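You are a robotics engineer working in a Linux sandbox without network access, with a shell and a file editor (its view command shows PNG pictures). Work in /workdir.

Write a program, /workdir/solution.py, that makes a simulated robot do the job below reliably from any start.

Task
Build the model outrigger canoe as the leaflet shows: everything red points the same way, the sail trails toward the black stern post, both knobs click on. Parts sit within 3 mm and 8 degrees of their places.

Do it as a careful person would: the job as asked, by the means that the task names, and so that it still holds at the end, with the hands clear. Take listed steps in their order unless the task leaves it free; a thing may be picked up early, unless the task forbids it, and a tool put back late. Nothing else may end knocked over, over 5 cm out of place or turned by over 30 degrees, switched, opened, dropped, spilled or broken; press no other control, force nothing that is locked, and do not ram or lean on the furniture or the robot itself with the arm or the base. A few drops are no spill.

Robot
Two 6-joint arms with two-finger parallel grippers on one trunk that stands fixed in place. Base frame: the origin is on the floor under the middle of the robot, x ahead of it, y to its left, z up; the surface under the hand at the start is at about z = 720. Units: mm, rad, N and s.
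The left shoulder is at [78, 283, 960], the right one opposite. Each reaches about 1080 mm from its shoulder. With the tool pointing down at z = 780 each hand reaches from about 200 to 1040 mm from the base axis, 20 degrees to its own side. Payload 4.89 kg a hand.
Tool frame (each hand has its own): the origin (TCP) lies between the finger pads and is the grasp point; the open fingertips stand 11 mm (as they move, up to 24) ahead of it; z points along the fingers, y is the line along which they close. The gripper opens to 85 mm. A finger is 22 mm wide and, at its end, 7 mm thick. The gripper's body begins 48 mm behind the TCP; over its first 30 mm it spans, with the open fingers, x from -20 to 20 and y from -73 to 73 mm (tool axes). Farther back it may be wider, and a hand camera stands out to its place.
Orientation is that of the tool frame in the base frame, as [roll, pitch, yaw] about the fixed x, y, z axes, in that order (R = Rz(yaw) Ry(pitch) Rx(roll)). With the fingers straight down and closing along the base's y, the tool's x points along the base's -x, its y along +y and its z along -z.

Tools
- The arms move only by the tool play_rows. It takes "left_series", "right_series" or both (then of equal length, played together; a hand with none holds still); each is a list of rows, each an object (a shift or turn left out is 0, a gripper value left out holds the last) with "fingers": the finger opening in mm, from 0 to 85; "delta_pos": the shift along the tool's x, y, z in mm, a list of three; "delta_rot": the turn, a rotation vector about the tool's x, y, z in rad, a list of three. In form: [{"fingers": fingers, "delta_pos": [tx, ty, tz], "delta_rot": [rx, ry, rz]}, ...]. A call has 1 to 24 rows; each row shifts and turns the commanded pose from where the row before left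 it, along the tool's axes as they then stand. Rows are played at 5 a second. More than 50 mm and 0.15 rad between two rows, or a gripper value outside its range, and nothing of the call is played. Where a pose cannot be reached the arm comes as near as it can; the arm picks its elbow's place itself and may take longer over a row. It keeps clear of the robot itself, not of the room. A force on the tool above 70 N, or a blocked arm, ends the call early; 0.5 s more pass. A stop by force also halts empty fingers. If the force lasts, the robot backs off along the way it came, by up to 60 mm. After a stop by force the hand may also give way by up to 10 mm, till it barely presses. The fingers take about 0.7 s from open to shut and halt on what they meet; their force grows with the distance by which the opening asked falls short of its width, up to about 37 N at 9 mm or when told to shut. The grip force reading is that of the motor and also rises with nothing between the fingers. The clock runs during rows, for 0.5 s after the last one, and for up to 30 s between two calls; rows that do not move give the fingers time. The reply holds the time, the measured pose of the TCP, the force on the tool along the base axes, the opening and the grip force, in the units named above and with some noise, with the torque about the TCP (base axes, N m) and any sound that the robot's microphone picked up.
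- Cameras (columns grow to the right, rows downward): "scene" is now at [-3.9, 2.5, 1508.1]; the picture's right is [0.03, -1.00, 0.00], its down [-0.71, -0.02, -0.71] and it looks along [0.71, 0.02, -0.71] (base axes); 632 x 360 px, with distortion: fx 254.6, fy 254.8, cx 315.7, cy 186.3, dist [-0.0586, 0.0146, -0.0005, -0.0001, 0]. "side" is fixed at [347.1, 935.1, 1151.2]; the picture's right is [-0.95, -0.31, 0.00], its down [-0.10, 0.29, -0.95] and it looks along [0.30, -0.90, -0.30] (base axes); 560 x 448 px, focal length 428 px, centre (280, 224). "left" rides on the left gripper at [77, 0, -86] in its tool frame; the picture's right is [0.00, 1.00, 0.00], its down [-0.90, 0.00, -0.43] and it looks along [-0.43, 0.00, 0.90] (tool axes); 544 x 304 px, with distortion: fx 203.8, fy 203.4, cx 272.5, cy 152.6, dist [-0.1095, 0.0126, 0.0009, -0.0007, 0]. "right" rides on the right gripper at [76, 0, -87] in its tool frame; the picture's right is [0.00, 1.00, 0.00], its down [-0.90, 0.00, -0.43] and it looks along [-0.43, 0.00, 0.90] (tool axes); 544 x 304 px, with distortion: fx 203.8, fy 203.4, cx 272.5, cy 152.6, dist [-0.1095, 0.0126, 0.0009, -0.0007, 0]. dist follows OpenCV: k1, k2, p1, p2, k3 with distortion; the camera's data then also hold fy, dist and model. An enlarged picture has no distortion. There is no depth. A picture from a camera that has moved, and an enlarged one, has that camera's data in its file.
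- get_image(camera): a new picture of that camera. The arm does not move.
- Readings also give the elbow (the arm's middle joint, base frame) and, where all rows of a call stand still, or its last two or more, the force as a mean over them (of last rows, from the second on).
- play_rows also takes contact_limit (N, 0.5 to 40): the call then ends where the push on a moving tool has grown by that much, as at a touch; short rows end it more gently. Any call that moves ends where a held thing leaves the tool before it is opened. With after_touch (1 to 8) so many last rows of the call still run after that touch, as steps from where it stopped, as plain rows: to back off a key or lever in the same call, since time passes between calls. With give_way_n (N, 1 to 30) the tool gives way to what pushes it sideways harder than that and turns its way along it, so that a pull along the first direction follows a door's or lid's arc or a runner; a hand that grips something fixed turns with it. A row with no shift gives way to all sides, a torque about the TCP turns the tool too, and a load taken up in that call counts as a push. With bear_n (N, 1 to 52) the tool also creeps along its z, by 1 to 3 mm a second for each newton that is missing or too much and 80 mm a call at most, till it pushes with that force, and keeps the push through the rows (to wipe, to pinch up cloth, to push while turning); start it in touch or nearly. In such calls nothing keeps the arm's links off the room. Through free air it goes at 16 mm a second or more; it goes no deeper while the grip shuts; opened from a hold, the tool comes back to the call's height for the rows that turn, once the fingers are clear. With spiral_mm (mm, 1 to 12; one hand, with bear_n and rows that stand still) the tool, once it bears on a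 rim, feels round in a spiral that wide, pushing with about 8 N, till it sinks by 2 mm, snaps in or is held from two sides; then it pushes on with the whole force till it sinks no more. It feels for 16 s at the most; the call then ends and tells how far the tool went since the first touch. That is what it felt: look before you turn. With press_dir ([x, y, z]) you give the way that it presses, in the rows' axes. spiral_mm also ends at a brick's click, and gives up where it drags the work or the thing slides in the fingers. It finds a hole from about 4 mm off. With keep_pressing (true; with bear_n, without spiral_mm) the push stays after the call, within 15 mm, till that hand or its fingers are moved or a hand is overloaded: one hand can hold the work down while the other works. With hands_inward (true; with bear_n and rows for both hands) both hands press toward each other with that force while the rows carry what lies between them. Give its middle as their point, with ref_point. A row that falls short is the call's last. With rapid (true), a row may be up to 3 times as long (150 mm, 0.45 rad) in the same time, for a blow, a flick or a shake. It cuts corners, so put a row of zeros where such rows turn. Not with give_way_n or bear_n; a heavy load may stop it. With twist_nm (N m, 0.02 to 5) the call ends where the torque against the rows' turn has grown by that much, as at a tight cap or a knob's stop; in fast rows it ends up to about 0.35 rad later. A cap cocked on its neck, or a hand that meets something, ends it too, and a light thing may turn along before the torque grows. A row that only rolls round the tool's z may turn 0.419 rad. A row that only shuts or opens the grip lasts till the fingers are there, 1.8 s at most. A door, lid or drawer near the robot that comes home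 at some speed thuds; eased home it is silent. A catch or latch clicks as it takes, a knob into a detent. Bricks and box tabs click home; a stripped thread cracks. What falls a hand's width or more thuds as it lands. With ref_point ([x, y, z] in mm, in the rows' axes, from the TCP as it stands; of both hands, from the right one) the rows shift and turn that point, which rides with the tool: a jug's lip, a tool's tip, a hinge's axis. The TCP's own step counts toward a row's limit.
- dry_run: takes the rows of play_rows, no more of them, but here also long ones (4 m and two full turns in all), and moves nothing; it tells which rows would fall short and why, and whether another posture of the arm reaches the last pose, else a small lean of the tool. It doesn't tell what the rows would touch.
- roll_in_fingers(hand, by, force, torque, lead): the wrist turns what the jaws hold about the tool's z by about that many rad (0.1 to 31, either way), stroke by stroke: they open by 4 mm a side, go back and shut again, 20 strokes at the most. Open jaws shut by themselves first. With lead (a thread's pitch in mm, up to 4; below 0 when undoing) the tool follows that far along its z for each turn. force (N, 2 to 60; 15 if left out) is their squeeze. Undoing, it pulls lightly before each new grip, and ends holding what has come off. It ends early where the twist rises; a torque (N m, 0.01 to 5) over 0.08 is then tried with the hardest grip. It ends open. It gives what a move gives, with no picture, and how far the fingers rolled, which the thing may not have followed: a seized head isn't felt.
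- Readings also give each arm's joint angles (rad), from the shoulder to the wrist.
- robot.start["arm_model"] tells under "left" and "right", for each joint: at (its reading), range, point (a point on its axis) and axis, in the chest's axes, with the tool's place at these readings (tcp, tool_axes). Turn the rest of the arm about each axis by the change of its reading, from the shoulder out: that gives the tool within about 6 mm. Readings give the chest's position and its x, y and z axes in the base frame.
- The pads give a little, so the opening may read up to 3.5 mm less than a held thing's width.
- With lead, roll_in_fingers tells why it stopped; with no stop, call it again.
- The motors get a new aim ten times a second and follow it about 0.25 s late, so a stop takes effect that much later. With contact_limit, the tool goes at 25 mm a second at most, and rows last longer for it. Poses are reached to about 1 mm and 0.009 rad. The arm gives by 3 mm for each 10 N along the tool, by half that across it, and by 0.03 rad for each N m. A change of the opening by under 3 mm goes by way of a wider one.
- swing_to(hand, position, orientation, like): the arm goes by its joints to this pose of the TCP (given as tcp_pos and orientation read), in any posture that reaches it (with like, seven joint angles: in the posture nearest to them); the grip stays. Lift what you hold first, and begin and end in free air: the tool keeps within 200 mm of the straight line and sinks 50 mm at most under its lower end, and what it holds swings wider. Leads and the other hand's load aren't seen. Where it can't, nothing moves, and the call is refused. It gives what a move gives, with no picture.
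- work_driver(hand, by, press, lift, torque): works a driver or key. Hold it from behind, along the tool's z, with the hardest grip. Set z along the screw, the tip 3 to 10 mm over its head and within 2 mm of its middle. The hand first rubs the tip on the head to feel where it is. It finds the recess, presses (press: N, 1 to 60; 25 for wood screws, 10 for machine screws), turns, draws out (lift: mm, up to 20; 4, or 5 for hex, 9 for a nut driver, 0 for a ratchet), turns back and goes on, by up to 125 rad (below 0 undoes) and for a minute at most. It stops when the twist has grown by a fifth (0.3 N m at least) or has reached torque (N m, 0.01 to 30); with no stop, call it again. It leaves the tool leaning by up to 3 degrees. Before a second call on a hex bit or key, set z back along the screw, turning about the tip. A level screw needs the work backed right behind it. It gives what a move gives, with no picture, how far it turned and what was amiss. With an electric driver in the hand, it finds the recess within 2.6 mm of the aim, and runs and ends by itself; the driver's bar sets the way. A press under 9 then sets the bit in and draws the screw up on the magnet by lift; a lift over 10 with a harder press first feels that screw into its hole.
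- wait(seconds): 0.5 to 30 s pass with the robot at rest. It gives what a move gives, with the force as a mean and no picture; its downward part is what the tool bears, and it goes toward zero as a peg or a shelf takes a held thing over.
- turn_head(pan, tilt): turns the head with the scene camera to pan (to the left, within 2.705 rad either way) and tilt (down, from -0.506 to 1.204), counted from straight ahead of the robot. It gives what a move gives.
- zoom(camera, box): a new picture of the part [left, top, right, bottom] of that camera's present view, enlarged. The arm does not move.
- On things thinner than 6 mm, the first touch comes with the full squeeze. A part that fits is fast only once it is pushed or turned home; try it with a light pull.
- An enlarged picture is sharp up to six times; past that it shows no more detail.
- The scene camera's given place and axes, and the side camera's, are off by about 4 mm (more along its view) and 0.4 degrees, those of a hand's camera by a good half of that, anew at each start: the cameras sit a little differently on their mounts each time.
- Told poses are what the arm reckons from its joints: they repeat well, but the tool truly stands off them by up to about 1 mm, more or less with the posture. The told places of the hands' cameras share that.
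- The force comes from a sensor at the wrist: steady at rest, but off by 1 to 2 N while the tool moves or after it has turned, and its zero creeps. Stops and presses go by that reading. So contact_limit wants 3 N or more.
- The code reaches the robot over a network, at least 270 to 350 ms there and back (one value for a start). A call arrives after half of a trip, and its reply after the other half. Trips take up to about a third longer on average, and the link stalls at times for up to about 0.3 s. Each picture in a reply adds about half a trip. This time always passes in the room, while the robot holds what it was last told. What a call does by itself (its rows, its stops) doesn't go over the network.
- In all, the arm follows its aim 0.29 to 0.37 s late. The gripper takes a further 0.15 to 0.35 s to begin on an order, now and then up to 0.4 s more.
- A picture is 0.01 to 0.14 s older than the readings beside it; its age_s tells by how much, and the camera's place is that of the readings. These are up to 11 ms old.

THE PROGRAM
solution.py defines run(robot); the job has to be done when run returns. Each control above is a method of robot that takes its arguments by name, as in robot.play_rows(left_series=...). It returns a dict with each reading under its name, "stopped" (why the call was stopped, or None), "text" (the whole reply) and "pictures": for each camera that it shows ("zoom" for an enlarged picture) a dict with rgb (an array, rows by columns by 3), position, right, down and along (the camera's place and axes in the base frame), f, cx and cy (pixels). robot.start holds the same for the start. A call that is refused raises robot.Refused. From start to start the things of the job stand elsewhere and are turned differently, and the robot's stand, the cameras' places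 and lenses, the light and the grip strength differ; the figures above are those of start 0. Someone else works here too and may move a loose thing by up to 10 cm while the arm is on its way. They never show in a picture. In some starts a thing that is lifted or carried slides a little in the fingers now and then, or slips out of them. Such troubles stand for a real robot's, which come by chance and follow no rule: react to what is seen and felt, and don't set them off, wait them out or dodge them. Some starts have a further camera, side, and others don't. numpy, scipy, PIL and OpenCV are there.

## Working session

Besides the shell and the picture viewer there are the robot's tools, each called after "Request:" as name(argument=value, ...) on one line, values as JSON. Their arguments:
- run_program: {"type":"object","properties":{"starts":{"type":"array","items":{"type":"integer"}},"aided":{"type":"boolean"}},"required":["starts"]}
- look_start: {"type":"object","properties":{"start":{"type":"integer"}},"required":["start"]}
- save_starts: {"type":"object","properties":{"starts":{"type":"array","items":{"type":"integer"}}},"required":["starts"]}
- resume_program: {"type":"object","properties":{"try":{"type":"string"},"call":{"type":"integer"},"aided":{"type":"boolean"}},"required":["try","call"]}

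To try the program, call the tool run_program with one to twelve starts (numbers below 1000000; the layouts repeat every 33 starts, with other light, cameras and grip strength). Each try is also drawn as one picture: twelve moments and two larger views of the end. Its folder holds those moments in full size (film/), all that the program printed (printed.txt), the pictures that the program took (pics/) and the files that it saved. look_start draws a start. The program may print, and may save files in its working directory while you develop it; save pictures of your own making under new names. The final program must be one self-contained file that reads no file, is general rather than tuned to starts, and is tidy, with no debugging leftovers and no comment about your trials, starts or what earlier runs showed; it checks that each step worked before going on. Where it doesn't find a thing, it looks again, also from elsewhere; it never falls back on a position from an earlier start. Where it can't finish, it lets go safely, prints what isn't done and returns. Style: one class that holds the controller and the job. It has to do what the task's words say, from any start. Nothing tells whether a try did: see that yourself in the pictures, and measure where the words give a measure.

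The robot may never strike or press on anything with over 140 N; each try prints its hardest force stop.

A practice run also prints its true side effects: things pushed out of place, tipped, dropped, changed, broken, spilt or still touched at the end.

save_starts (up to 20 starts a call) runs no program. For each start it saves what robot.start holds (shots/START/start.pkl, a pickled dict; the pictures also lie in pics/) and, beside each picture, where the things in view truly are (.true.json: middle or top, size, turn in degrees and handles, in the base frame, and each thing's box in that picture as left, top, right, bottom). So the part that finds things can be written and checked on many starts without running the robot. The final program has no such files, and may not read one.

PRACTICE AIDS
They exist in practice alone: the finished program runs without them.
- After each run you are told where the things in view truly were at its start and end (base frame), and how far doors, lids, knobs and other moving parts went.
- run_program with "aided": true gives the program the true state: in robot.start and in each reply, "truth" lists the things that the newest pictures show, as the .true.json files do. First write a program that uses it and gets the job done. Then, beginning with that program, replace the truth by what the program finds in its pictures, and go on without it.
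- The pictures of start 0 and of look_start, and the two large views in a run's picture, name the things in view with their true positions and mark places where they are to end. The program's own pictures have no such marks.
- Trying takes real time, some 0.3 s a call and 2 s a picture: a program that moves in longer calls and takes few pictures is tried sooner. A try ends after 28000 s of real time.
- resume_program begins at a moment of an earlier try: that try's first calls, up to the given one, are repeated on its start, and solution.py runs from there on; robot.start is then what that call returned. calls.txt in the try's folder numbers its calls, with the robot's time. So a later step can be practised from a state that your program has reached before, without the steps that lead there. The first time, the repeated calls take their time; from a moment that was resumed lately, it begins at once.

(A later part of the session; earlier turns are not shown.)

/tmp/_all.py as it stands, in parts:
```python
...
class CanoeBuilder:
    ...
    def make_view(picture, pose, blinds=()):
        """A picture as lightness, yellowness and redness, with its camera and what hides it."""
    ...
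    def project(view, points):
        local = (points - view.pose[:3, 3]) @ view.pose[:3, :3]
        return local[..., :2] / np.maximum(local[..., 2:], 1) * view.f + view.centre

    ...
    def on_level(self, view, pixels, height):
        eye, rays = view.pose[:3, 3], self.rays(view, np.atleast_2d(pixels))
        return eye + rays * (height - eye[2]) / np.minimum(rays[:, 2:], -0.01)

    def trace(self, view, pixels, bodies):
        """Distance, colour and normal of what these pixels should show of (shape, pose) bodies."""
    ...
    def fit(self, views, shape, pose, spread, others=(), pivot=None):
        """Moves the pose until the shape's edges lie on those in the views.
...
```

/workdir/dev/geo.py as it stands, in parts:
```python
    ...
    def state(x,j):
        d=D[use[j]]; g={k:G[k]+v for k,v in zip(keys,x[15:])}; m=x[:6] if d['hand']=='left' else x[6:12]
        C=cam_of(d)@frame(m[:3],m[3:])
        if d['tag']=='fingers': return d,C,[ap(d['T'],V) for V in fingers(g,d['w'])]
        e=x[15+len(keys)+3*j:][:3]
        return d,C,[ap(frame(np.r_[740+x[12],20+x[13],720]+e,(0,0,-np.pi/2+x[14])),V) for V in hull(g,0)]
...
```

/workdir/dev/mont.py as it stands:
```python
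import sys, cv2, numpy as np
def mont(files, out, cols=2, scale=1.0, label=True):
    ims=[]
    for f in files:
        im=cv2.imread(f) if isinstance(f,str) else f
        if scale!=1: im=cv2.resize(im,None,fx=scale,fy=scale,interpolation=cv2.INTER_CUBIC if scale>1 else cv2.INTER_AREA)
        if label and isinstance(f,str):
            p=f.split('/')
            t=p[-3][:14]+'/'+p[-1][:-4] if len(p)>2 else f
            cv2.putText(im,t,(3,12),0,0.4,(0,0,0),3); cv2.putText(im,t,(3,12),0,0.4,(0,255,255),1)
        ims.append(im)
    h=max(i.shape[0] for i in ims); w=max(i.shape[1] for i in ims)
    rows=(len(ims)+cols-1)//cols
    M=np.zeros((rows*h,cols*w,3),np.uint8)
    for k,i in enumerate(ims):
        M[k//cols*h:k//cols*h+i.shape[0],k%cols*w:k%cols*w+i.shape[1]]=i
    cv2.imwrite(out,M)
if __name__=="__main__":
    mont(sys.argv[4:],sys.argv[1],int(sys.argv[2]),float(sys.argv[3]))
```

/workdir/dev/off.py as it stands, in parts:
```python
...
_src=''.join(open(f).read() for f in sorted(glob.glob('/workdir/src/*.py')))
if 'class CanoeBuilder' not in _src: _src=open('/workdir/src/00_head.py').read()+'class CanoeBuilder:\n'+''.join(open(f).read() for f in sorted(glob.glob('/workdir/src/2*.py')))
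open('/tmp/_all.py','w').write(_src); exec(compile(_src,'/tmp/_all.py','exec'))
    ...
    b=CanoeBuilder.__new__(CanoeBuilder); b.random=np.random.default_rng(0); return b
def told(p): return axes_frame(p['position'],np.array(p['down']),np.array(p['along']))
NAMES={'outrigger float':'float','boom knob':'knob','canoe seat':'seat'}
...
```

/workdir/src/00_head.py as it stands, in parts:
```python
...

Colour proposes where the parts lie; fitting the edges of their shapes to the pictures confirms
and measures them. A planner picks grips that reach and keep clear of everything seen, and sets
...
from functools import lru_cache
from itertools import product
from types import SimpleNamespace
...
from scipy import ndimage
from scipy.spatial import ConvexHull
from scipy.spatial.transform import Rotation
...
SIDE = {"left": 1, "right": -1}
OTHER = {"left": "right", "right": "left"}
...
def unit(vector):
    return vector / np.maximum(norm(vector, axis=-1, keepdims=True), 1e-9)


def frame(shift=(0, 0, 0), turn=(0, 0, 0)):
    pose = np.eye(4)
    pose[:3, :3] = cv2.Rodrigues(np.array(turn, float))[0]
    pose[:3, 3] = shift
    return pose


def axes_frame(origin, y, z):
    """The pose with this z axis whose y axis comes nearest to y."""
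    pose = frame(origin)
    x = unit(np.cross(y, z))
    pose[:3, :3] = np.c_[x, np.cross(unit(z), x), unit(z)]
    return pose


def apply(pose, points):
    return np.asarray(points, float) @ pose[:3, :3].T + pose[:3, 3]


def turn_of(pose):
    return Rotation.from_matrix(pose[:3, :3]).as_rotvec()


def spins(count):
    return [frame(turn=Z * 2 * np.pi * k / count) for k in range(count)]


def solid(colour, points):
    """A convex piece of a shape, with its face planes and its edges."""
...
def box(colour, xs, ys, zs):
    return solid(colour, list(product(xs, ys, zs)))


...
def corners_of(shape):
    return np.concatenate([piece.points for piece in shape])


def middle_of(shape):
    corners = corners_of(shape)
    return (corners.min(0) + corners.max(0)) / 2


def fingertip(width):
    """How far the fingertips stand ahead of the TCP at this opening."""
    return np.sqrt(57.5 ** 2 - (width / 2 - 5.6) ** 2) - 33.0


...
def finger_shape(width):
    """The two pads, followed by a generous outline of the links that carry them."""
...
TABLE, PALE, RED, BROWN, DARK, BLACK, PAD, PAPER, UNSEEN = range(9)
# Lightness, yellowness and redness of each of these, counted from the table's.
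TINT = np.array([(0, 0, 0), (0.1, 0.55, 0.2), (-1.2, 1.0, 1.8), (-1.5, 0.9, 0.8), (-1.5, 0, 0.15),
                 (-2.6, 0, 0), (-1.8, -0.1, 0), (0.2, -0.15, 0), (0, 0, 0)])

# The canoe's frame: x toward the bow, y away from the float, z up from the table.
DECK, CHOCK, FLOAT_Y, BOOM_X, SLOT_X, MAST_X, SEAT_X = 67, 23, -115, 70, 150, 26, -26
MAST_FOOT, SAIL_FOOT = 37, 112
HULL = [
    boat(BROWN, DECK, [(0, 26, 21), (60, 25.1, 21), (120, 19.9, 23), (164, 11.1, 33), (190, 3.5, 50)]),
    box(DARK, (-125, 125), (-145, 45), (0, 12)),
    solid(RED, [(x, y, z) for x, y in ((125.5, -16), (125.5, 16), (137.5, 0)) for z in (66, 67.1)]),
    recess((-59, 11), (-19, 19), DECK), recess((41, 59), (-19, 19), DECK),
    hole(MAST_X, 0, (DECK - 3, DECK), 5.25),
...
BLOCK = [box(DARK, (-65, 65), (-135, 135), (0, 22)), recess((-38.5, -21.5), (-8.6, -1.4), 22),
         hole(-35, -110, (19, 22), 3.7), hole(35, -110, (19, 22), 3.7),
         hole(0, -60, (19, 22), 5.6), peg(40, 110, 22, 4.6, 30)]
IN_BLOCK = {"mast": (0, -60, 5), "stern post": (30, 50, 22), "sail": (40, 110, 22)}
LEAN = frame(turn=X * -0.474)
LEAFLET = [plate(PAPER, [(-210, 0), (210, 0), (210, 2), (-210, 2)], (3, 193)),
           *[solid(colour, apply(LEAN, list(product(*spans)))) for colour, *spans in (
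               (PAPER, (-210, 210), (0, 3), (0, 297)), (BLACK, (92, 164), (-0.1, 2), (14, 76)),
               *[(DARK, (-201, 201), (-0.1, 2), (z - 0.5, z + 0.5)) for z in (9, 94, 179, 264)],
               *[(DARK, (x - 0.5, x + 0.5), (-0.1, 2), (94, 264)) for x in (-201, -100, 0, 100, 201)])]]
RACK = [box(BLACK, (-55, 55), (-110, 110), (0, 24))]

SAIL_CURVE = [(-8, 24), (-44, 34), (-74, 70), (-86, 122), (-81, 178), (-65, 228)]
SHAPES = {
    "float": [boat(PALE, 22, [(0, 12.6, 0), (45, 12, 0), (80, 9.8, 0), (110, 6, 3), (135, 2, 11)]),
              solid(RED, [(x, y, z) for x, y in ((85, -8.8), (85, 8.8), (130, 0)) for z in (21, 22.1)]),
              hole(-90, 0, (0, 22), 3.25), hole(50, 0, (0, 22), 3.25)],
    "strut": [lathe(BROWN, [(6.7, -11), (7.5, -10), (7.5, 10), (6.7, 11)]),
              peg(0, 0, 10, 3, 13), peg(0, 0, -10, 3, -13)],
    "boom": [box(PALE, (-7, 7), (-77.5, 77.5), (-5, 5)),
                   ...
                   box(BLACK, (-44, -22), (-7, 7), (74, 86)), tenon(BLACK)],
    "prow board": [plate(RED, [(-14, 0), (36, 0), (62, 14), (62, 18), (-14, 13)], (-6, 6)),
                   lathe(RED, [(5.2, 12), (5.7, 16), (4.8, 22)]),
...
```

View /tmp/m.png

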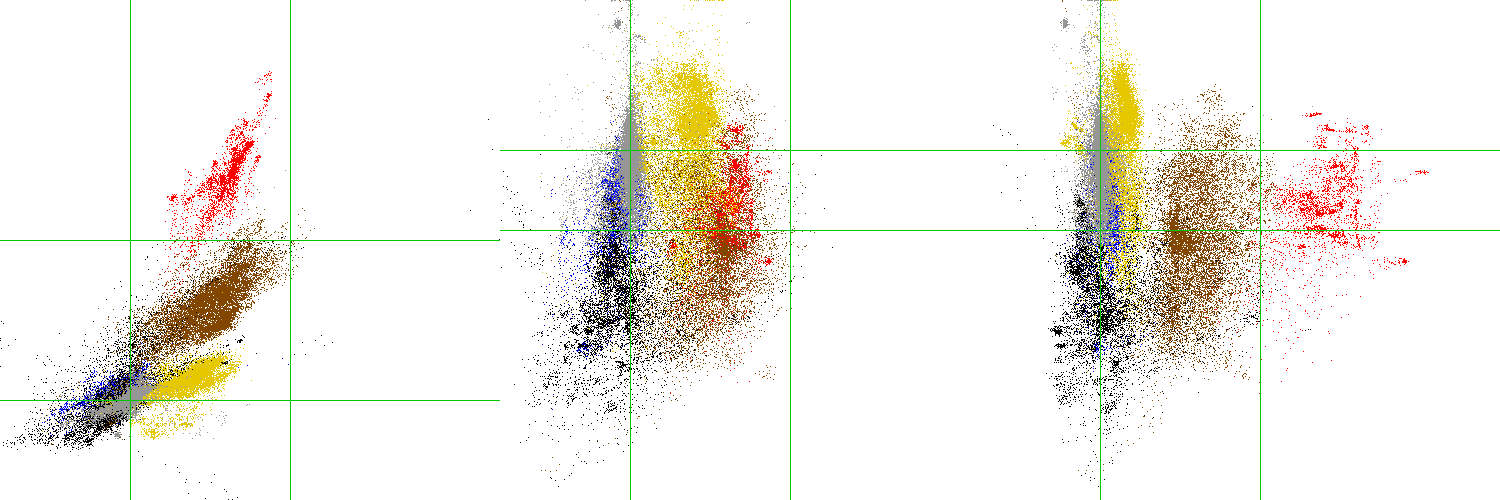

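```bash
cd /workdir; python3 - <<'EOF'
s=open('src/00_head.py').read()
a=s.index("TINT = np.array"); b=s.index("# The canoe's frame")
s=s[:a]+'''TINT = np.array([(0, 0, 0), (0.2, 0.38, 0.13), (-0.7, 0.6, 1.4), (-1.2, 0.5, 0.55), (-1.3, -0.12, 0.1),
                 (-2.4, -0.1, 0), (-1.6, -0.15, 0), (0.1, -0.1, 0), (0, 0, 0)])

'''+s[b:]
s=s.replace('''IN_BLOCK = {"mast": (0, -60, 5), "stern post": (30, 50, 22), "sail": (40, 110, 22)}
''','''IN_BLOCK = [("mast", (0, -60, 5)), ("stern post", (30, 50, 22)), ("sail", (40, 110, 22)),
            ("prow board", (-30, -5, 22)), ("strut", (-35, -110, 33)), ("strut", (35, -110, 33))]
''')
s=s.replace('''RACK = [box(BLACK, (-55, 55), (-110, 110), (0, 24))]
''','''RACK = [box(BLACK, (-55, 55), (-110, 110), (0, 24))]
FIXTURES = {"hull": HULL, "block": BLOCK, "leaflet": LEAFLET, "rack": RACK}
# Room that is left to the railing behind the table and to the kit that the rack belongs to.
KEEP_OUT = {"hull": [box(UNSEEN, (-900, 1400), (385, 600), (0, 450))],
            "rack": [box(UNSEEN, (-50, 170), (-105, 105), (0, 75)),
                     box(UNSEEN, (85, 180), (-140, 140), (0, 30)),
                     box(UNSEEN, (175, 800), (-140, 440), (0, 210)),
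                     box(UNSEEN, (80, 800), (150, 440), (0, 270))]}
''')
s=s.replace("from itertools import product","from itertools import combinations_with_replacement, product").replace("from scipy.spatial import ConvexHull","from scipy.sparse.csgraph import dijkstra\nfrom scipy.spatial import ConvexHull\nfrom scipy.spatial.distance import cdist")
s+='''

def kind_of(name, count, same, rests, floor, depth, holds):
    """A kind of part.

    same: the turns that leave it as it is; rests: the turns in which it can lie on a table;
    floor: the height on it that fingers must stay above when it is in place; depth: how far it
    slides home; holds: (closing axis, width, middle, half sizes, demerit) of faces to grip.
    """
    shape, resting = SHAPES[name], []
    for turn in rests:
        pose = frame(turn=turn) @ frame(-middle_of(shape))
        resting.append(frame(-Z * apply(pose, corners_of(shape))[:, 2].min()) @ pose)
    return SimpleNamespace(name=name, count=count, shape=shape, same=np.array(same), rests=resting,
                           floor=floor, depth=depth, holds=holds)


LEVEL, QUARTER, HALF = np.zeros(3), np.pi / 2, np.pi
EITHER_END = [spin @ frame(turn=turn) for turn in (LEVEL, X * HALF) for spin in spins(24)]
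KINDS = {kind.name: kind for kind in (
    kind_of("float", 1, spins(1), [LEVEL, X * 1.5, X * -1.5, X * HALF], 0, 8,
            [(Y, width, (x, 0, 16), (11, 6), demerit) for x, width, demerit in (
                (-10, 25, 0), (-50, 24, 0.7), (40, 24, 0.7), (-85, 20, 2.5), (85, 20, 2.5))]
            + [(Z, 22, (-10, 0, 11), (11, 8), 0.5)]),
    kind_of("strut", 2, EITHER_END, [LEVEL, X * QUARTER], -11, 12, [(Y, 15, (0, 0, 0), (2, 10), 0)]),
    kind_of("boom", 2, spins(2), [LEVEL, Y * QUARTER], -5, 21.5,
            [(X, 14, (0, y, 0), (11, 5), abs(y) / 40) for y in (0, -24, 24, -60, 60)]
            + [(Z, 10, (0, 0, 0), (7, 11), 0.5)]),
    kind_of("knob", 2, spins(24), [LEVEL, X * QUARTER, X * HALF], 0, 11.5,
            [(Y, 19, (0, 0, 7), (2, 6.5), 0)]),
    kind_of("seat", 1, spins(2), [LEVEL, Y * QUARTER], -4.5, 11,
            [(X, 30, (0, y, 0), (11, 4.5), abs(y) / 20) for y in (0, -19, 19)]
            + [(Y, 62, (0, 0, 0), (11, 4.5), 0.3), (Z, 9, (0, 0, 0), (15, 11), 1)]),
    kind_of("stern post", 1, spins(1), [X * QUARTER, X * -QUARTER], 0, 12,
            [(Y, 14, (-33, 0, 80), (10, 5), 0.2), (Y, 12, (-10, 0, 12), (14, 10), 0),
             (X, 22, (-33, 0, 80), (6, 5), 1)]),
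    kind_of("prow board", 1, spins(1), [X * QUARTER, X * -QUARTER, Y * 0.39, (3.12, 0, -0.4)], 0, 12,
            [(Y, 12, (20, 0, 8), (11, 7), 0), (X, 76, (24, 0, 12), (6, 6), 1),
             (Z, 15.5, (23, 0, 7.7), (10, 6), 1.2)]),
    kind_of("mast", 1, [frame(Z * 52.5) @ turn @ frame(Z * -52.5) for turn in EITHER_END],
            [X * QUARTER], 40, DECK - MAST_FOOT, [(Y, 10, (0, 0, 90), (2, 12), 0)]),
    kind_of("sail", 1, spins(1), [X * 1.6, X * -1.6], 0, MAST_FOOT + 105 - SAIL_FOOT,
            [(spin[:3, 0], 18, (0, 0, 18), (2, 14), 0) for spin in spins(24)[:12]]))}

STEPS = [("float", (20, FLOAT_Y, CHOCK)),
         *[("strut", (x, FLOAT_Y, DECK - 11)) for x in (BOOM_X, -BOOM_X)],
         *[("boom", (x, FLOAT_Y / 2, DECK + 5)) for x in (-BOOM_X, BOOM_X)],
         *[("knob", (x, 0, DECK + 10)) for x in (-BOOM_X, BOOM_X)],
         ("seat", (SEAT_X, 0, DECK + 4.5)),
         ("prow board", (SLOT_X, 0, DECK)), ("stern post", (-SLOT_X, 0, DECK)),
         ("mast", (MAST_X, 0, MAST_FOOT)), ("sail", (MAST_X, 0, SAIL_FOOT))]


# ---------------------------------------------------------------- the arms

UPPER_ARM, FOREARM, WRIST_ASIDE, WRIST_AHEAD, TOOL_LENGTH = 425, 392, 134, 100, 242
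JOINT_LOW = np.array([-1.5, -0.35, 0.2, 0.6, 0.3, -2.98])
JOINT_HIGH = np.array([1.3, 1.85, 2.7, 4.6, 2.84, 2.98])
JOINT_COST = np.array([2.2, 2.2, 1.5, 1, 1, 0.8])
ROOMY = 14      # a gap that counts as wide
BACK_OFF = 40   # how far a hand stands back from a grip, along its fingers
LIFT = 45


def arm_root(hand):
    return np.array([60.0, 420 * SIDE[hand], 960])


def arm_frames(hand, joints):
    """The tool poses for rows of joint angles, and balls (centres, radii) around the links."""
    side = SIDE[hand]
    pan, lift, elbow, pitch, lean, roll = np.atleast_2d(joints).T[:, :, None]
    out = X * np.cos(pan) - Y * side * np.sin(pan)
    across = np.cross(Z, out)
    root = arm_root(hand) + 0 * out
    bend = root + UPPER_ARM * (out * np.sin(lift) + Z * np.cos(lift))
    cuff = bend + FOREARM * (out * np.sin(lift + elbow) + Z * np.cos(lift + elbow))
    ahead = out * np.cos(lift + elbow - pitch) - Z * np.sin(lift + elbow - pitch)
    aside = -side * across * WRIST_ASIDE
    wrist = cuff + aside + WRIST_AHEAD * ahead
    z = np.cross(across, ahead) * np.sin(lean) - side * across * np.cos(lean)
    x = side * np.cross(z, ahead) * np.sin(roll) - ahead * np.cos(roll)
    tools = np.tile(np.eye(4), (len(z), 1, 1))
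    tools[:, :3] = np.stack([x, np.cross(z, x), z, wrist + TOOL_LENGTH * z], 2)
    links = [(root + aside, bend + aside, 6, 80), (bend + aside, bend, 3, 80), (bend, cuff, 10, 60),
             (cuff - 0.15 * aside, cuff + aside, 5, 56), (cuff + aside - 20 * ahead, wrist, 4, 55),
             (wrist - 20 * z, wrist + 85 * z, 4, 53)]
    centres = np.concatenate([np.linspace(a, b, count, axis=1) for a, b, count, _ in links], 1)
    return tools, centres, np.concatenate([[radius] * count for _, _, count, radius in links])


def joints_for(hand, tools):
    """The elbow-up joint angles for tool poses, and whether they lie within the joints' range."""
    side, tools = SIDE[hand], np.reshape(tools, (-1, 4, 4))
    x, z = tools[:, :3, 0], tools[:, :3, 2]
    wrist = tools[:, :3, 3] - TOOL_LENGTH * z - arm_root(hand)
    heading = np.arctan2(wrist[:, 1], wrist[:, 0]) + side * np.arcsin(
        WRIST_ASIDE / np.maximum(norm(wrist[:, :2], axis=1), WRIST_ASIDE))
    out = np.c_[np.cos(heading), np.sin(heading), 0 * heading]
    across = np.cross(Z, out)
    ahead = unit(np.cross(z, across))
    cuff = wrist - WRIST_AHEAD * ahead
    far, high = (cuff * out).sum(1), cuff[:, 2]
    elbow = np.arccos(np.clip((far ** 2 + high ** 2 - UPPER_ARM ** 2 - FOREARM ** 2)
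                              / (2 * UPPER_ARM * FOREARM), -1, 1))
    lift = np.arctan2(far, high) - np.arctan2(FOREARM * np.sin(elbow), UPPER_ARM + FOREARM * np.cos(elbow))
    joints = np.c_[-side * heading, lift, elbow,
                   lift + elbow + np.arctan2(ahead[:, 2], (ahead * out).sum(1)),
                   np.arccos(np.clip(-side * (z * across).sum(1), -1, 1)),
                   np.arctan2(side * (x * np.cross(z, ahead)).sum(1), -(x * ahead).sum(1))]
    return joints, ((joints > JOINT_LOW) & (joints < JOINT_HIGH)).all(1)


@lru_cache(maxsize=None)
def hand_balls(width):
    """Balls (x, y, z, radius) around the gripper and its camera, with a margin, in the tool frame."""
    tip, half = fingertip(width), width / 2
    finger = [(x, half + y, tip - 0.5, 1.5) for x in (-10.5, 10.5) for y in (0.5, 6.3)]
    finger += [(x, half + 3.4, tip - back, 4.6) for x in (-7.6, 0, 7.6) for back in (3.6, 10, 17, 24, 32)]
    finger += [(0, half + 8, tip - back, 9) for back in (23, 33)]
    finger += [(x, half + y, tip - back, 12) for x in (-6, 6) for y, back in ((11, 45), (24, 51))]
    finger += [(x, (half + 21) / 2, (tip - 122) / 2, 13) for x in (-12, 12)]
    finger += [(0, half / 2 + 41, tip - 68, 16), (0, 58, -64 - half / 2, 17)]
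    body = [(0, y, -68, 25) for y in (-18, 0, 18)]
    body += [(0, 0, -105, 47), (0, 0, -135, 49), (-45, 0, -100, 28), (55, 0, -112, 15), (82, 0, -98, 27)]
    return np.r_[finger, np.array(finger) * (1, -1, 1, 1), body]


@lru_cache(maxsize=None)
def part_balls(name):
    """Balls (x, y, z, radius) that cover a part."""
    balls = []
    for piece in SHAPES[name]:
        counts = np.ceil((piece.high - piece.low) / 15).astype(int)
        cell = (piece.high - piece.low) / counts
        centres = piece.low + (np.array(list(np.ndindex(*counts))) + 0.5) * cell
        outside = (centres @ piece.planes[:, :3].T + piece.planes[:, 3]).max(1)
        balls += [(*centre, norm(cell) / 2) for centre in centres[outside < norm(cell) / 2]]
    return np.array(balls)


def carried(tools, balls):
    """Where tool-frame balls are at each of these tool poses."""
    return balls[:, :3] @ tools[:, :3, :3].transpose(0, 2, 1) + tools[:, None, :3, 3]


def gap_to_bodies(centres, radii, bodies, gaps):
    """Narrows each gap to the distance between its set of balls and the (shape, pose) bodies."""
    gaps, count = np.minimum(gaps, ROOMY), centres.shape[1]
    live = np.flatnonzero(gaps > -ROOMY)
    points, radii, owner = centres[live].reshape(-1, 3), np.tile(radii, len(live)), np.repeat(live, count)
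    for shape, pose in bodies:
        corners, near = apply(pose, corners_of(shape)), np.arange(len(points))
        for axis in (2, 1, 0):
            low, high = corners[:, axis].min(), corners[:, axis].max()
            near = near[abs(points[near, axis] - (low + high) / 2) < (high - low) / 2 + radii[near] + ROOMY]
        if not len(near):
            continue
        local = apply(inv(pose), points[near])
        for piece in shape:
            rough = norm(local - np.clip(local, piece.low, piece.high), axis=1)
            close = np.flatnonzero(rough - radii[near] < gaps[owner[near]])
            exact = (local[close] @ piece.planes[:, :3].T + piece.planes[:, 3]).max(1)
            np.minimum.at(gaps, owner[near[close]], np.maximum(rough[close], exact) - radii[near[close]])
    return gaps


def gap_to_balls(centres, radii, others, other_radii):
    gaps = (cdist(centres.reshape(-1, 3), others) - other_radii).min(1)
    return (gaps.reshape(centres.shape[:2]) - radii).min(1)


def opening_for(width):
    return min(float(width) + 10, 85.0)


@lru_cache(maxsize=None)
def grips_of(name):
    """Ways to grip a part: tool poses in its frame, widths, demerits, and which are square-on.

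    For each direction of approach, the pads are placed to cover the most of the faces while
    they keep above one or two of the surfaces that the part may lie or be mounted on.
    """
    kind, grips = KINDS[name], {}
    floors = np.array([rest[2] for rest in kind.rests] + [(0, 0, 1, -kind.floor)])
    shifts = np.array(list(product(np.arange(-12, 12.1, 1.5), np.arange(-6, 14.1, 0.5))))
    for number, (axis, width, middle, (half_a, half_b), demerit) in enumerate(kind.holds):
        a, b = (X, Y) if axis[2] else (np.cross(Z, axis), Z)
        face = np.array([u * half_a * a + v * half_b * b for u, v in product(np.linspace(-1, 1, 9), repeat=2)])
        options = []
        for degrees in range(0, 360, 10):
            ahead = a * np.sin(np.radians(degrees)) - b * np.cos(np.radians(degrees))
            aside = np.cross(axis, ahead)
            behind = shifts[:, 1:] - face @ ahead
            inside = np.clip(np.minimum(11 - abs(face @ aside - shifts[:, :1]), behind) / 2 + 0.5, 0, 1)
            cover = (inside * np.clip((22 - behind) / 4, -1, 1)).mean(1) - 0.002 * abs(shifts).sum(1)
            tips = middle + shifts[:, :1] * aside + shifts[:, 1:] * ahead
            sweep = 11 * abs(floors[:, :3] @ aside) + (opening_for(width) / 2 + 7) * abs(floors[:, :3] @ axis)
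            above = (tips @ floors[:, :3].T + floors[:, 3] - sweep > 1.7) & (floors[:, :3] @ ahead < -0.1)
            above = np.c_[above, np.full(len(tips), degrees % 90 == 0)]
            for i, j in combinations_with_replacement(range(above.shape[1]), 2):
                allowed = cover * (above[:, i] & above[:, j])
                options.append((allowed.max(), degrees, allowed.argmax(), tips[allowed.argmax()], ahead))
        for (cover, degrees, index, tip, ahead), flip in product(options, (1, -1)):
            if cover > 0.14:
                pose = axes_frame(tip - fingertip(width) * ahead, flip * axis, ahead)
                grips[number, degrees, index, flip] = (
                    pose, width, demerit + 4 * (1 - cover) ** 2, degrees % 30 == 0)
    poses, widths, demerits, plain = map(np.array, zip(*grips.values()))
    free = np.ones(len(poses), bool)
    for width, back in product(set(widths), (0, 12, 25)):
        rows, balls = widths == width, hand_balls(opening_for(width))
        free[rows] &= gap_to_bodies(carried(poses[rows] @ frame(-Z * back), balls), balls[:, 3],
                                    [(kind.shape, np.eye(4))], np.ones(rows.sum())) > 0
    return SimpleNamespace(poses=poses[free], widths=widths[free], demerits=demerits[free], plain=plain[free])
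'''
open('src/00_head.py','w').write(s)
EOF
cat > src/10_robot.py <<'EOF'


class CanoeBuilder:
    """Controls the robot and does the job. A step that goes wrong raises RuntimeError."""

    def __init__(self, robot):
        self.robot, self.state = robot, robot.start
        self.random = np.random.default_rng(0)
        self.lenses = dict(robot.start["pictures"])
        self.aim = {hand: self.tool(hand) for hand in SIDE}
        self.mount = {hand: inv(self.tool(hand)) @ self.told_pose(self.lenses[hand]) for hand in SIDE}
        self.trim = {camera: np.eye(4) for camera in ("scene", *SIDE)}
        self.table = 720.0
        self.fixtures = {}      # name: pose
        self.loose = []         # parts seen lying about: kind, pose, belief
        self.built = {}         # number of the step: part
        self.held = None        # hand, kind, grip (the tool's pose in the part's frame), width

    # ------------------------------------------------------------ moving

    def tool(self, hand):
        turn = Rotation.from_euler("xyz", self.state[hand + "_orientation"])
        return frame(self.state[hand + "_tcp_pos"], turn.as_rotvec())

    def joints(self, hand):
        return np.delete(self.state[hand + "_joint angles"], 2)

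    def opening(self, hand):
        return float(self.state[hand + "_grip_width"])

    def play(self, hand, rows, **options):
        """Plays rows; False if the robot stopped them."""
        for first in range(0, len(rows), 24):
            self.state = self.robot.play_rows(**{hand + "_series": rows[first:first + 24]}, **options)
            if self.state["stopped"]:
                self.aim[hand] = self.tool(hand)
                return False
        return True

    def follow(self, hand, poses, **options):
        rows = []
        for pose in poses:
            step = inv(self.aim[hand]) @ pose
            rows.append({"delta_pos": step[:3, 3].tolist(), "delta_rot": turn_of(step).tolist()})
            self.aim[hand] = pose
        return self.play(hand, rows, **options)

    def line(self, start, goal, stride):
        step = inv(start) @ goal
        count = int(max(norm(step[:3, 3]) / stride, norm(turn_of(step)) / 0.14)) + 1
        return [start @ frame(step[:3, 3] * share, turn_of(step) * share)
                for share in np.arange(1, count + 1) / count]

    def glide(self, hand, goal, stride=15):
        """Moves straight through free air and comes to rest."""
        if not self.follow(hand, self.line(self.aim[hand], goal, stride) + [goal]):
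            raise RuntimeError(f"the {hand} hand was {self.state['stopped']}")

    def feel(self, hand, goal, stride, limit):
        """Moves straight until something pushes back; tells whether it did."""
        return not self.follow(hand, self.line(self.aim[hand], goal, stride), contact_limit=limit)

    def set_fingers(self, hand, width):
        self.play(hand, [{"fingers": float(width)}, {}])

    def bodies(self, without=None):
        parts = [part for part in (*self.loose, *self.built.values()) if part is not without]
        return ([(FIXTURES[name], pose) for name, pose in self.fixtures.items() if name != without]
                + [(part.kind.shape, part.pose) for part in parts])

    def keep_out(self):
        return [(KEEP_OUT[name], pose) for name, pose in self.fixtures.items() if name in KEEP_OUT]

    def arm_balls(self, hand, joints, balls):
        tools, centres, radii = arm_frames(hand, joints)
        return np.concatenate([centres, carried(tools, balls)], 1), np.r_[radii, balls[:, 3]]

    def load_balls(self, hand):
        """Balls around the gripper as it is now and around what it holds."""
        balls = hand_balls(round(self.opening(hand)))
        if self.held and self.held.hand == hand:
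            load = part_balls(self.held.kind.name)
            return np.r_[balls, np.c_[apply(inv(self.held.grip), load[:, :3]), load[:, 3]]]
        return balls

    def room(self, hand, joints, balls, without=None):
        """The gap between the arm, in each of these postures, and the things on the table."""
        centres, radii = self.arm_balls(hand, joints, balls)
        over_table = (centres[..., 2] - radii).min(1) - self.table
        return gap_to_bodies(centres, radii, self.bodies(without) + self.keep_out(), over_table)

    def find_path(self, hand, goal):
        """Postures that lead from the present one to the goal without touching anything."""
        start, balls = joints_for(hand, self.aim[hand])[0][0], self.load_balls(hand)
        other, other_radii = self.arm_balls(OTHER[hand], self.joints(OTHER[hand]), self.load_balls(OTHER[hand]))

        def gaps(joints):
            apart = gap_to_balls(*self.arm_balls(hand, joints, balls), other[0], other_radii)
            return np.minimum(self.room(hand, joints, balls), apart - 10)

        ends = np.array([start, goal])
        end_gaps = gaps(ends)

        def free(joints):
            away = cdist(joints * JOINT_COST, ends * JOINT_COST)
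            return gaps(joints) > np.minimum((end_gaps + 30 * away).min(1), ROOMY) - 1.5

        def between(a, b):
            return np.linspace(a, b, int(norm((b - a) * JOINT_COST) / 0.04) + 2)

        if free(between(start, goal)).all():
            return ends
        for scatter, count in ((0.25, 40), (0.5, 80), (0.9, 120)):
            share = np.clip(self.random.uniform(-0.6, 1.6, (count, 1)), 0, 1)
            nodes = start + share * (goal - start) + (
                self.random.normal(size=(count, 6)) * self.random.uniform(0, scatter, (count, 1)) / JOINT_COST)
            nodes[:, 1] -= self.random.uniform(0, 0.2 + scatter / 2, count)
            nodes = np.clip(nodes, JOINT_LOW, JOINT_HIGH)
            nodes = np.r_[ends, nodes[free(nodes)]]
            lengths, cleared = cdist(nodes * JOINT_COST, nodes * JOINT_COST) + 0.1, set()
            for _ in range(150):
                previous = dijkstra(lengths, indices=1, return_predecessors=True)[1]
                path = [0]
                while previous[path[-1]] >= 0:
                    path.append(previous[path[-1]])
                if len(path) == 1:
                    break
                for a, b in zip(path, path[1:]):
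                    if (a, b) not in cleared and not free(between(nodes[a], nodes[b])).all():
                        lengths[a, b] = lengths[b, a] = np.inf
                        break
                    cleared.add((a, b))
                else:
                    return nodes[path]
        raise RuntimeError(f"no free way for the {hand} arm")

    def travel(self, hand, goal):
        """Takes the hand to a pose by a free way and lets it come to rest."""
        joints, reachable = joints_for(hand, goal)
        if not reachable[0]:
            raise RuntimeError(f"the {hand} arm does not reach")
        path, poses = self.find_path(hand, joints[0]), [self.aim[hand]]
        for a, b in zip(path, path[1:]):
            fine = np.linspace(0, 1, 60)
            tools = arm_frames(hand, a + fine[:, None] * (b - a))[0]
            turns = Rotation.from_matrix(tools[:, :3, :3])
            effort = np.r_[0, np.cumsum(np.maximum(norm(np.diff(tools[:, :3, 3], axis=0), axis=1) / 44,
                                                   (turns[:-1].inv() * turns[1:]).magnitude() / 0.135))]
            pace = np.r_[0.4, np.ones(int(effort[-1] + 0.2)), 0.4]
            shares = np.interp(np.cumsum(pace) / pace.sum() * effort[-1], effort, fine)
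            for pose in arm_frames(hand, a + shares[:, None] * (b - a))[0]:
                poses += self.line(poses[-1], pose, 49)
        if not self.follow(hand, poses[1:] + [goal]):
            raise RuntimeError(f"the {hand} hand was {self.state['stopped']}")
        miss = inv(goal) @ self.tool(hand)
        if norm(miss[:3, 3]) > 4 or norm(turn_of(miss)) > 0.04:
            self.aim[hand] = self.tool(hand)
            raise RuntimeError(f"the {hand} hand fell short")

    def park(self, hand):
        """Takes the hand out to its side, clear of the work and of the head's view."""
        side = SIDE[hand]
        rest = axes_frame((500, 600 * side, self.table + 270), (-0.4 * side, 1, 0), -Z)
        if norm(self.aim[hand][:3, 3] - rest[:3, 3]) > 20:
            joints = joints_for(hand, rest)[0]
            joints[0, 5] = np.clip(self.joints(hand)[5], -2, 2)
            self.travel(hand, arm_frames(hand, joints)[0][0])
EOF
cat > src/21_find.py <<'EOF'

    @staticmethod
    def told_pose(picture):
        return axes_frame(picture["position"], np.array(picture["down"]), np.array(picture["along"]))

    def look(self, camera, points, margin=1.15):
        """An enlarged view from this camera that just takes in these points."""
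        lens = self.lenses[camera]
        told = self.tool(camera) @ self.mount[camera] if camera in SIDE else self.told_pose(lens)
        local = apply(inv(told @ self.trim[camera]), points)
        flat = np.clip(local[:, :2] / np.maximum(local[:, 2:], 10), (-1.2, -0.8), (1.2, 0.8))
        (k1, k2), square = lens.get("dist", (0, 0))[:2], (flat ** 2).sum(1, keepdims=True)
        pixels = flat * (1 + k1 * square + k2 * square ** 2) * lens["f"] + (lens["cx"], lens["cy"])
        size = np.array(lens["rgb"].shape[1::-1])
        half = size / 2 * np.clip((np.ptp(pixels, axis=0) / size).max() * margin, 1 / 6, 0.85)
        middle = np.clip((pixels.min(0) + pixels.max(0)) / 2, half, size - half)
        reply = self.robot.zoom(camera=camera, box=np.r_[middle - half, middle + half].round(1).tolist())
        picture = reply["pictures"]["zoom"]
        view = self.make_view(picture, self.told_pose(picture) @ self.trim[camera])
        for hand in SIDE:
            if hand == camera or norm(self.tool(hand)[:3, 3] - told[:3, 3]) < 300:
                view.blinds.append((finger_shape(self.opening(hand)), self.tool(hand)))
        return view

    def calibrate(self, hand):
        """Finds how the hand's camera truly sits, from its view of the fingers."""
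        self.travel(hand, axes_frame((470, 220 * SIDE[hand], self.table + 270), Y, np.array([-0.2, 0, -1])))
        for width in (80, 60, 70):
            self.set_fingers(hand, width)
            fingers, tool = finger_shape(self.opening(hand)), self.tool(hand)
            view = self.look(hand, apply(tool, corners_of(fingers[:2])), 1.05)
            view.blinds = []
            found = self.fit([view], fingers[:2], tool, [2.5] * 3 + [0.003] * 3, [(fingers[2:], tool)], view.pose)
            if found.support > 0.6:
                self.trim[hand] = self.trim[hand] @ inv(view.pose) @ tool @ inv(found.pose) @ view.pose
                return
        raise RuntimeError(f"the {hand} camera does not show the fingers")

    # ------------------------------------------------------------ finding things

    def votes(self, view):
        """How much each pixel looks pale, red, brown and dark, against the table around it."""
        if view.votes is None:
            distance = norm(self.on_level(view, view.size / 2, self.table)[0] - view.pose[:3, 3])
            shrink = np.clip(distance / view.f / 4, 0.03, 0.6)
            small = cv2.resize(view.tint, None, fx=shrink, fy=shrink, interpolation=cv2.INTER_AREA)
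            light = small[small[..., 0] >= np.percentile(small[..., 0], 80) - 1.5]
            usual = np.r_[np.median(light[:, 0]), np.percentile(light[:, 1:], 35, axis=0)]
            plain = (abs(small - usual)[..., 1:] < (0.45, 0.25)).all(2) & (small[..., 0] > usual[0] - 1.1)
            nearest = ndimage.distance_transform_edt(~plain, return_distances=False, return_indices=True)
            gain = np.array([40, 120, 120], np.float32)
            ground = np.clip(small[tuple(nearest)] * gain + 128, 0, 255).astype(np.uint8)
            ground = cv2.medianBlur(np.pad(ground, ((12, 12), (12, 12), (0, 0)), "symmetric"), 25)[12:-12, 12:-12]
            ground = cv2.resize((ground - np.float32(127.5)) / gain, tuple(view.size))
            ground[..., 0] = np.maximum(ground[..., 0], usual[0] - 0.3)
            light, yellow, red = cv2.split(cv2.GaussianBlur(view.tint - ground, (0, 0), 0.8))

            def ramp(value, low, high):
                return np.clip((value - low) / (high - low), 0, 1)

            ruddy, scarlet = ramp(red - 0.3 * yellow, 0.12, 0.22), ramp(red - 0.4 * yellow, 0.62, 0.85)
            pale = ramp(yellow, 0.09, 0.22) * (1 - ruddy)
            view.votes = cv2.merge([pale, scarlet, ruddy - scarlet, ramp(-light, 0.6, 1.2) * (1 - ruddy - pale)])
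        return view.votes

    def paint(self, view, bodies, origin, size, shrink=1.0):
        """Draws the colours of (shape, pose) bodies as the view should show them."""
        canvas = np.zeros((size[1], size[0]), np.uint8)
        for shape, pose in bodies:
            for piece in sorted(shape, key=lambda piece: (piece.colour != DARK, -np.prod(piece.high - piece.low))):
                pixels = (self.project(view, apply(pose, piece.points)) - origin) * shrink
                polygon = cv2.convexHull(np.rint(np.clip(pixels, -4000, 4000) * 8).astype(np.int32))
                cv2.fillConvexPoly(canvas, polygon, int(piece.colour), shift=3)
        return canvas

    def propose(self, view, shape, poses, slack, known=None):
        """Slides each pose by up to slack, to where the colours suit it; (merit, pose), best first."""
        centre = apply(poses[0], middle_of(shape))
        scale = view.f / norm(centre - view.pose[:3, 3])
        drawn = np.concatenate([self.project(view, apply(pose, corners_of(shape))) for pose in poses])
        shrink = min(1.5, max(56 / np.ptp(drawn, axis=0).max(), 0.35 / scale))
        origin, play = drawn.min(0), int(slack * scale * shrink) + 1
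        size = (np.ptp(drawn, axis=0) * shrink).astype(int) + 2
        votes = self.votes(view)
        merits = 1.2 * votes + 0.6 * votes[..., :3].sum(2, keepdims=True) + 0.3 * votes[..., 3:] - 0.8
        if known is not None:
            merits[known] = -0.05
        window = cv2.warpAffine(merits, np.c_[np.eye(2) * shrink, play - origin * shrink], tuple(size + 2 * play),
                                borderValue=(-0.05,) * 4)
        layers = np.zeros((len(TINT), 4), np.float32)
        layers[[PALE, RED, BROWN, DARK, BLACK], [0, 1, 2, 3, 3]] = 1
        results = []
        for pose in poses:
            template = layers[self.paint(view, [(shape, pose)], origin, size, shrink)]
            _, merit, _, corner = cv2.minMaxLoc(cv2.matchTemplate(window, template, cv2.TM_CCORR))
            middle = apply(pose, middle_of(shape))
            moved = self.on_level(view, self.project(view, middle) + (np.array(corner) - play) / shrink, middle[2])
            results.append((merit / (scale * shrink) ** 2, frame(moved[0] - middle) @ pose))
        return sorted(results, key=lambda result: -result[0])

    def check(self, view, shape, pose, spread, others, pivot=None):
        """Fits a shape, and adds how much of it is in sight and how well edges and colours agree."""
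        found = self.fit([view], shape, pose, spread, others, pivot)
        found.seen, found.belief = 0.0, 0.0
        drawn = self.project(view, apply(found.pose, corners_of(shape)))
        pixels = np.array(list(product(*np.linspace(drawn.min(0), drawn.max(0), 40).T)))
        depth, colour, _ = self.trace(view, pixels, [(shape, found.pose)])
        own = colour != TABLE
        pixels, depth, colour = pixels[own], depth[own], colour[own]
        shown = (((pixels > 0) & (pixels < view.size - 1)).all(1)
                 & (self.trace(view, pixels, [*others, *view.blinds])[0] > depth - 1))
        if shown.any():
            column, row = np.rint(pixels[shown]).astype(int).T
            agreement = self.votes(view)[row, column, np.minimum(colour[shown], DARK) - 1].mean()
            found.seen, found.belief = shown.mean(), found.support * min(1.0, 0.3 + 1.4 * agreement)
        return found

    def ground_under(self, point):
        """The height of the table, stand or block under a point."""
        for name, slab in (("hull", HULL[1]), ("block", BLOCK[0])):
            if name in self.fixtures:
                local = apply(inv(self.fixtures[name]), point)[:2]
                if (local > slab.low[:2]).all() and (local < slab.high[:2]).all():
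                    return self.table + slab.high[2]
        return self.table

    def blobs(self, view, mask, least):
        """(area, place, extent) of the patches in a mask that are larger than least, largest first."""
        _, _, stats, middles = cv2.connectedComponentsWithStats(mask.astype(np.uint8))
        places = self.on_level(view, middles[1:], self.table + 12)
        scales = norm(places - view.pose[:3, 3], axis=1) / view.f
        found = zip(stats[1:, 4] * scales ** 2, places, stats[1:, 2:4].max(1) * scales)
        return sorted((blob for blob in found if blob[0] > least), key=lambda blob: -blob[0])

    def discover(self, view, names):
        """Adds parts of these kinds for the coloured patches that nothing known accounts for."""
        votes, tried = self.votes(view), []
        scale = view.f / norm(self.on_level(view, view.size / 2, self.table)[0] - view.pose[:3, 3])
        brush = np.ones((2 * int(1.5 * scale) + 3,) * 2, np.uint8)
        coloured = votes[..., :4 if "stern post" in names else 3].sum(2) > 0.5
        coloured = cv2.morphologyEx(coloured.astype(np.uint8), cv2.MORPH_OPEN, brush[1:-1, 1:-1])
        for _ in range(14):
            covered = self.bodies() + self.keep_out() + view.blinds
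            known = cv2.dilate(self.paint(view, covered, 0, view.size), brush) > 0
            blobs = [blob for blob in self.blobs(view, coloured & ~known, 50)
                     if (abs(apply(inv(self.fixtures["hull"]), blob[1])[:2] - (50, -60)) < (560, 440)).all()
                     and all(norm(blob[1] - place) > 8 for place in tried)]
            if not blobs:
                return
            area, place, extent = blobs[0]
            tried.append(place)
            ground, guesses = frame((*place[:2], self.ground_under(place))), []
            for kind in (KINDS[name] for name in names):
                length = np.ptp(corners_of(kind.shape), axis=0).max()
                for number, rest in enumerate(kind.rests):
                    turns = spins(1 if len(kind.same) > 2 and abs(rest[2, 2]) > 0.9 else 24 + int(length / 6))
                    ranked = self.propose(view, kind.shape, [ground @ turn @ rest for turn in turns],
                                          max(extent, length) / 2 + 5, known)
                    guesses += [(merit * (0.9 if number else 1), kind, pose) for merit, pose in ranked[:2]]
            guesses.sort(key=lambda guess: -guess[0])
            best, choice = 0, None
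            for merit, kind, pose in guesses[:5]:
                if merit > max(0.7 * guesses[0][0], 40):
                    found = self.check(view, kind.shape, pose, (2, 2, 0.5, 0.02, 0.02, 0.08), self.bodies())
                    if found.belief > 0.45 and found.seen > 0.3 and found.belief * merit > best:
                        best = found.belief * merit
                        choice = SimpleNamespace(kind=kind, pose=found.pose, belief=found.belief * found.seen)
            if choice:
                self.loose.append(choice)

    def missing(self):
        """The kinds of which fewer parts are known than the kit has."""
        known = [part.kind.name for part in (*self.loose, *self.built.values(), self.held) if part]
        return [name for name, kind in KINDS.items() if known.count(name) < kind.count]

    def forget(self, part):
        self.loose = [other for other in self.loose if other is not part]

    def observe(self, view, spread=3.0):
        """Brings what is known about the things in this view up to date."""
        for name, pose in list(self.fixtures.items()):
            if name != "hull":
                found = self.fit([view], FIXTURES[name], pose, (spread, spread, 0.3, 1e-3, 1e-3, 0.01),
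                                 self.bodies(name))
                if found.support > 0.5 and found.count > 120:
                    self.fixtures[name] = found.pose
        lost = set()
        for part in list(self.loose):
            found = self.check(view, part.kind.shape, part.pose, (spread, spread, 0.5, 0.02, 0.02, 0.04),
                               self.bodies(part))
            if found.seen > 0.4 and found.belief < 0.33:
                self.forget(part)
                lost.add(part.kind.name)
            elif found.seen > 0.4:
                part.pose, part.belief = found.pose, found.belief * found.seen
        built = [part.kind.name for part in self.built.values()]
        alike = [name for name in ("float", "boom", "seat", "strut", "knob", "prow board")
                 if built.count(name) < KINDS[name].count]
        self.discover(view, sorted({*alike, *lost, *self.missing()}))

    def find_fixture(self, view, name, shape, places, turns):
        """Looks for a large thing around these places; tells whether it was found."""
        guesses = []
        for place in places:
            ground = frame((*place[:2], self.table))
            poses = [ground @ turn @ frame(-middle_of(shape) * (1, 1, 0)) for turn in turns]
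            pose = self.propose(view, shape, poses, 130)[0][1]
            guesses.append(self.propose(view, shape, [pose @ frame(turn=Z * turn) for turn in (-0.08, 0, 0.08)], 25)[0])
        fits = [self.check(view, shape, pose, (6, 6, 0.1, 1e-3, 1e-3, 0.05), self.bodies(name))
                for _, pose in sorted(guesses, key=lambda guess: -guess[0])[:3]]
        best = max(fits, key=lambda found: found.belief * found.seen, default=None)
        if best is None or best.belief < 0.35:
            return False
        self.move_fixture(name, best.pose)
        return True

    def move_fixture(self, name, pose):
        if name == "hull":
            for part in self.built.values():
                part.pose = pose @ inv(self.fixtures[name]) @ part.pose
        self.fixtures[name] = pose

    def overview(self):
        """Finds the hull, the parts block, the leaflet and the rack with the head's camera."""
        for pan in (0.0, 0.3, -0.3):
            self.state = self.robot.turn_head(pan=pan, tilt=0.8)
            self.lenses["scene"] = self.robot.get_image(camera="scene")["pictures"]["scene"]
            field = [(600, 600, self.table), (600, -650, self.table), (1100, 0, self.table + 250)]
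            view = self.look("scene", apply(frame(turn=Z * pan), field), 1.0)
            votes = self.votes(view)
            brush = np.ones((7, 7), np.uint8)
            brown, dark = ([place for _, place, _ in self.blobs(
                view, cv2.morphologyEx((layer > 0.5).astype(np.uint8), cv2.MORPH_OPEN, brush), 1500)
                if 400 < place[0] < 1200] for layer in (votes[..., 1] + votes[..., 2], votes[..., 1:].sum(2)))
            if self.find_fixture(view, "hull", HULL, brown[:4], spins(36)):
                break
        else:
            raise RuntimeError("the hull is not to be seen")
        hull = self.fixtures["hull"]
        upright = [solid(piece.colour, piece.points + place) for name, place in IN_BLOCK[:3]
                   if name in self.missing() for piece in SHAPES[name]]
        beside = [place for place in dark if norm(place - hull[:3, 3]) > 180]
        self.find_fixture(view, "block", BLOCK + upright, beside[:5] + [apply(hull, (-320, -40, 0))], spins(36))
        self.find_fixture(view, "rack", RACK, [place for place in beside if apply(inv(hull), place)[0] > 0][:3],
                          [frame(turn=turn_of(hull) + Z * turn) for turn in (-0.3, -0.15, 0, 0.15, 0.3)])
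        fits = [self.fit([view], LEAFLET, hull @ frame((x, y, 0)), (14, 14, 0.1, 1e-3, 1e-3, 0.04),
                         self.bodies("leaflet")) for x in (-50, 0, 50) for y in (90, 135, 180)]
        self.fixtures["leaflet"] = max(fits, key=lambda found: found.support).pose

    def survey(self):
        """Looks the whole table over with the head's camera."""
        for hand in SIDE:
            self.park(hand)
        self.loose = [part for part in self.loose if self.ground_under(part.pose[:3, 3]) < self.table + 20]
        self.overview()
        tiles = [self.look("scene", apply(self.fixtures["hull"], list(product((x - 260, x + 260), ys, [0]))), 1.0)
                 for ys in ((-130, 400), (-400, -60)) for x in (-280, 30, 340)]
        for name, place in IN_BLOCK:
            if "block" in self.fixtures and name in self.missing():
                found = max((self.check(tile, SHAPES[name], self.fixtures["block"] @ frame(place),
                                        (2, 2, 0.3, 0.02, 0.02, 0.05), self.bodies()) for tile in tiles),
                            key=lambda found: found.belief * found.seen)
                if found.belief > 0.35:
                    self.loose.append(SimpleNamespace(kind=KINDS[name], pose=found.pose, belief=found.belief))
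        for tile in tiles:
            self.observe(tile)

    def peer(self, point, distance, hands=SIDE, without=None):
        """Brings a hand's camera to where it has a clear view of a point; tells which hand."""
        ways = [(0, 0), *product((0.25, 0.5, 0.75, 1.0), np.arange(12) * np.pi / 6)]
        slants = np.array([slant for slant, _ in ways])
        outward = np.array([(np.sin(s) * np.cos(a), np.sin(s) * np.sin(a), np.cos(s)) for s, a in ways])
        steps = np.arange(30, distance, 8)
        open_view = gap_to_bodies(point + outward[:, None] * steps[:, None], np.ones(len(steps)),
                                  self.bodies(without), np.full(len(ways), float(ROOMY)))
        cameras = np.array([axes_frame(point + way * distance * far, Y, -way) @ spin @ frame(turn=X * -0.12)
                            for way in outward for far in (1, 1.4) for spin in spins(12)])
        demerits = np.repeat(4 * slants + 0.5 * (ROOMY - open_view), 24) + np.tile(np.repeat((0, 2), 12), len(ways))
        choices = []
        for hand in hands:
            tools = cameras @ inv(self.mount[hand])
            joints, good = joints_for(hand, tools)
            good[good] = self.room(hand, joints[good], self.load_balls(hand)) >= ROOMY
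            effort = 0.6 * norm((joints - self.joints(hand)) * JOINT_COST, axis=1)
            effort += norm(point - arm_root(hand)) / 50 + self.random.uniform(0, 0.5, len(tools))
            choices += [(demerits[i] + effort[i], hand, tools[i]) for i in np.flatnonzero(good)]
        if not choices:
            raise RuntimeError("no camera can be brought to look there")
        _, hand, tool = min(choices, key=lambda choice: choice[0])
        self.park(OTHER[hand])
        self.travel(hand, tool)
        return hand

    def inspect(self, point, radius, without=None):
        """Takes a close look at the table around a point."""
        hand = self.peer(point, 110 + radius, without=without)
        self.observe(self.look(hand, [point + radius * spin[:3, 0] for spin in spins(12)], 1.0))

    def measure_hull(self):
        """Measures the hull from close by, and corrects the head's camera and its findings by that."""
        for _ in range(3):
            rough = self.fixtures["hull"]
            hand = self.peer(apply(rough, (0, -45, DECK)), 230)
            view = self.look(hand, apply(rough, corners_of(HULL)), 1.05)
            found = self.check(view, HULL, rough, (8, 8, 3, 1e-4, 1e-4, 0.02), self.bodies("hull"))
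            if found.belief > 0.4:
                break
        else:
            raise RuntimeError("the hull cannot be measured")
        change, head = found.pose @ inv(rough), self.told_pose(self.lenses["scene"])
        self.trim["scene"] = inv(head) @ change @ head @ self.trim["scene"]
        self.fixtures = {name: change @ pose for name, pose in self.fixtures.items()}
        for part in self.loose:
            part.pose = change @ part.pose
        self.table = found.pose[2, 3]

    def search(self, name):
        """Looks for a part with the hands' cameras, first where the head's camera cannot see."""
        spots = apply(self.fixtures["hull"], list(product(range(-450, 460, 30), range(-330, 340, 30), [8])))
        eye = np.array(self.lenses["scene"]["position"])
        sight = spots[:, None] + unit(eye - spots)[:, None] * np.arange(0, 380, 8)[:, None]
        hidden = gap_to_bodies(sight, np.full(sight.shape[1], 8), self.bodies(), np.ones(len(spots))) < 0
        taken = gap_to_bodies(sight[:, :1], [7], [(LEAFLET, self.fixtures["leaflet"])], np.ones(len(spots))) < 0
        promise = np.where(hidden, 1.0, 0.03) * ~taken
        promise[[self.ground_under(spot) > self.table for spot in spots]] *= 0.2
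        near = cdist(spots, spots) < 110
        while name in self.missing() and (near @ promise).max() > 0.25:
            best = (near @ promise * ~taken).argmax()
            promise[near[best]] = 0
            try:
                self.inspect(spots[best], 130)
            except RuntimeError as trouble:
                print(f"while looking for the {name}: {trouble}")
EOF
cat > /tmp/t.py <<'EOF'
exec(open('dev/off.py').read())
for n in KINDS:
    t=time.time(); g=grips_of(n); print(n,len(g.poses),g.plain.sum(),len(KINDS[n].same),np.percentile(g.demerits,[0,50,100]),round(time.time()-t,2),len(part_balls(n)))
EOF
python3 /tmp/t.py
```

```text
float 301 106 1 [0.05 1.68 4.18] 0.35 82
strut 74 26 48 [0.   0.06 0.12] 0.05 4
boom 288 88 2 [0.06 2.1  3.68] 0.27 15
knob 78 26 24 [0.   0.02 0.29] 0.05 9
seat 308 112 2 [0.06 2.07 3.33] 0.23 12
stern post 166 60 1 [0.2  1.   1.49] 0.13 18
prow board 350 116 1 [0.06 1.45 3.66] 0.18 16
mast 38 14 48 [0.01 0.1  0.28] 0.04 7
sail 204 82 1 [0.1  0.51 2.89] 0.52 121
```

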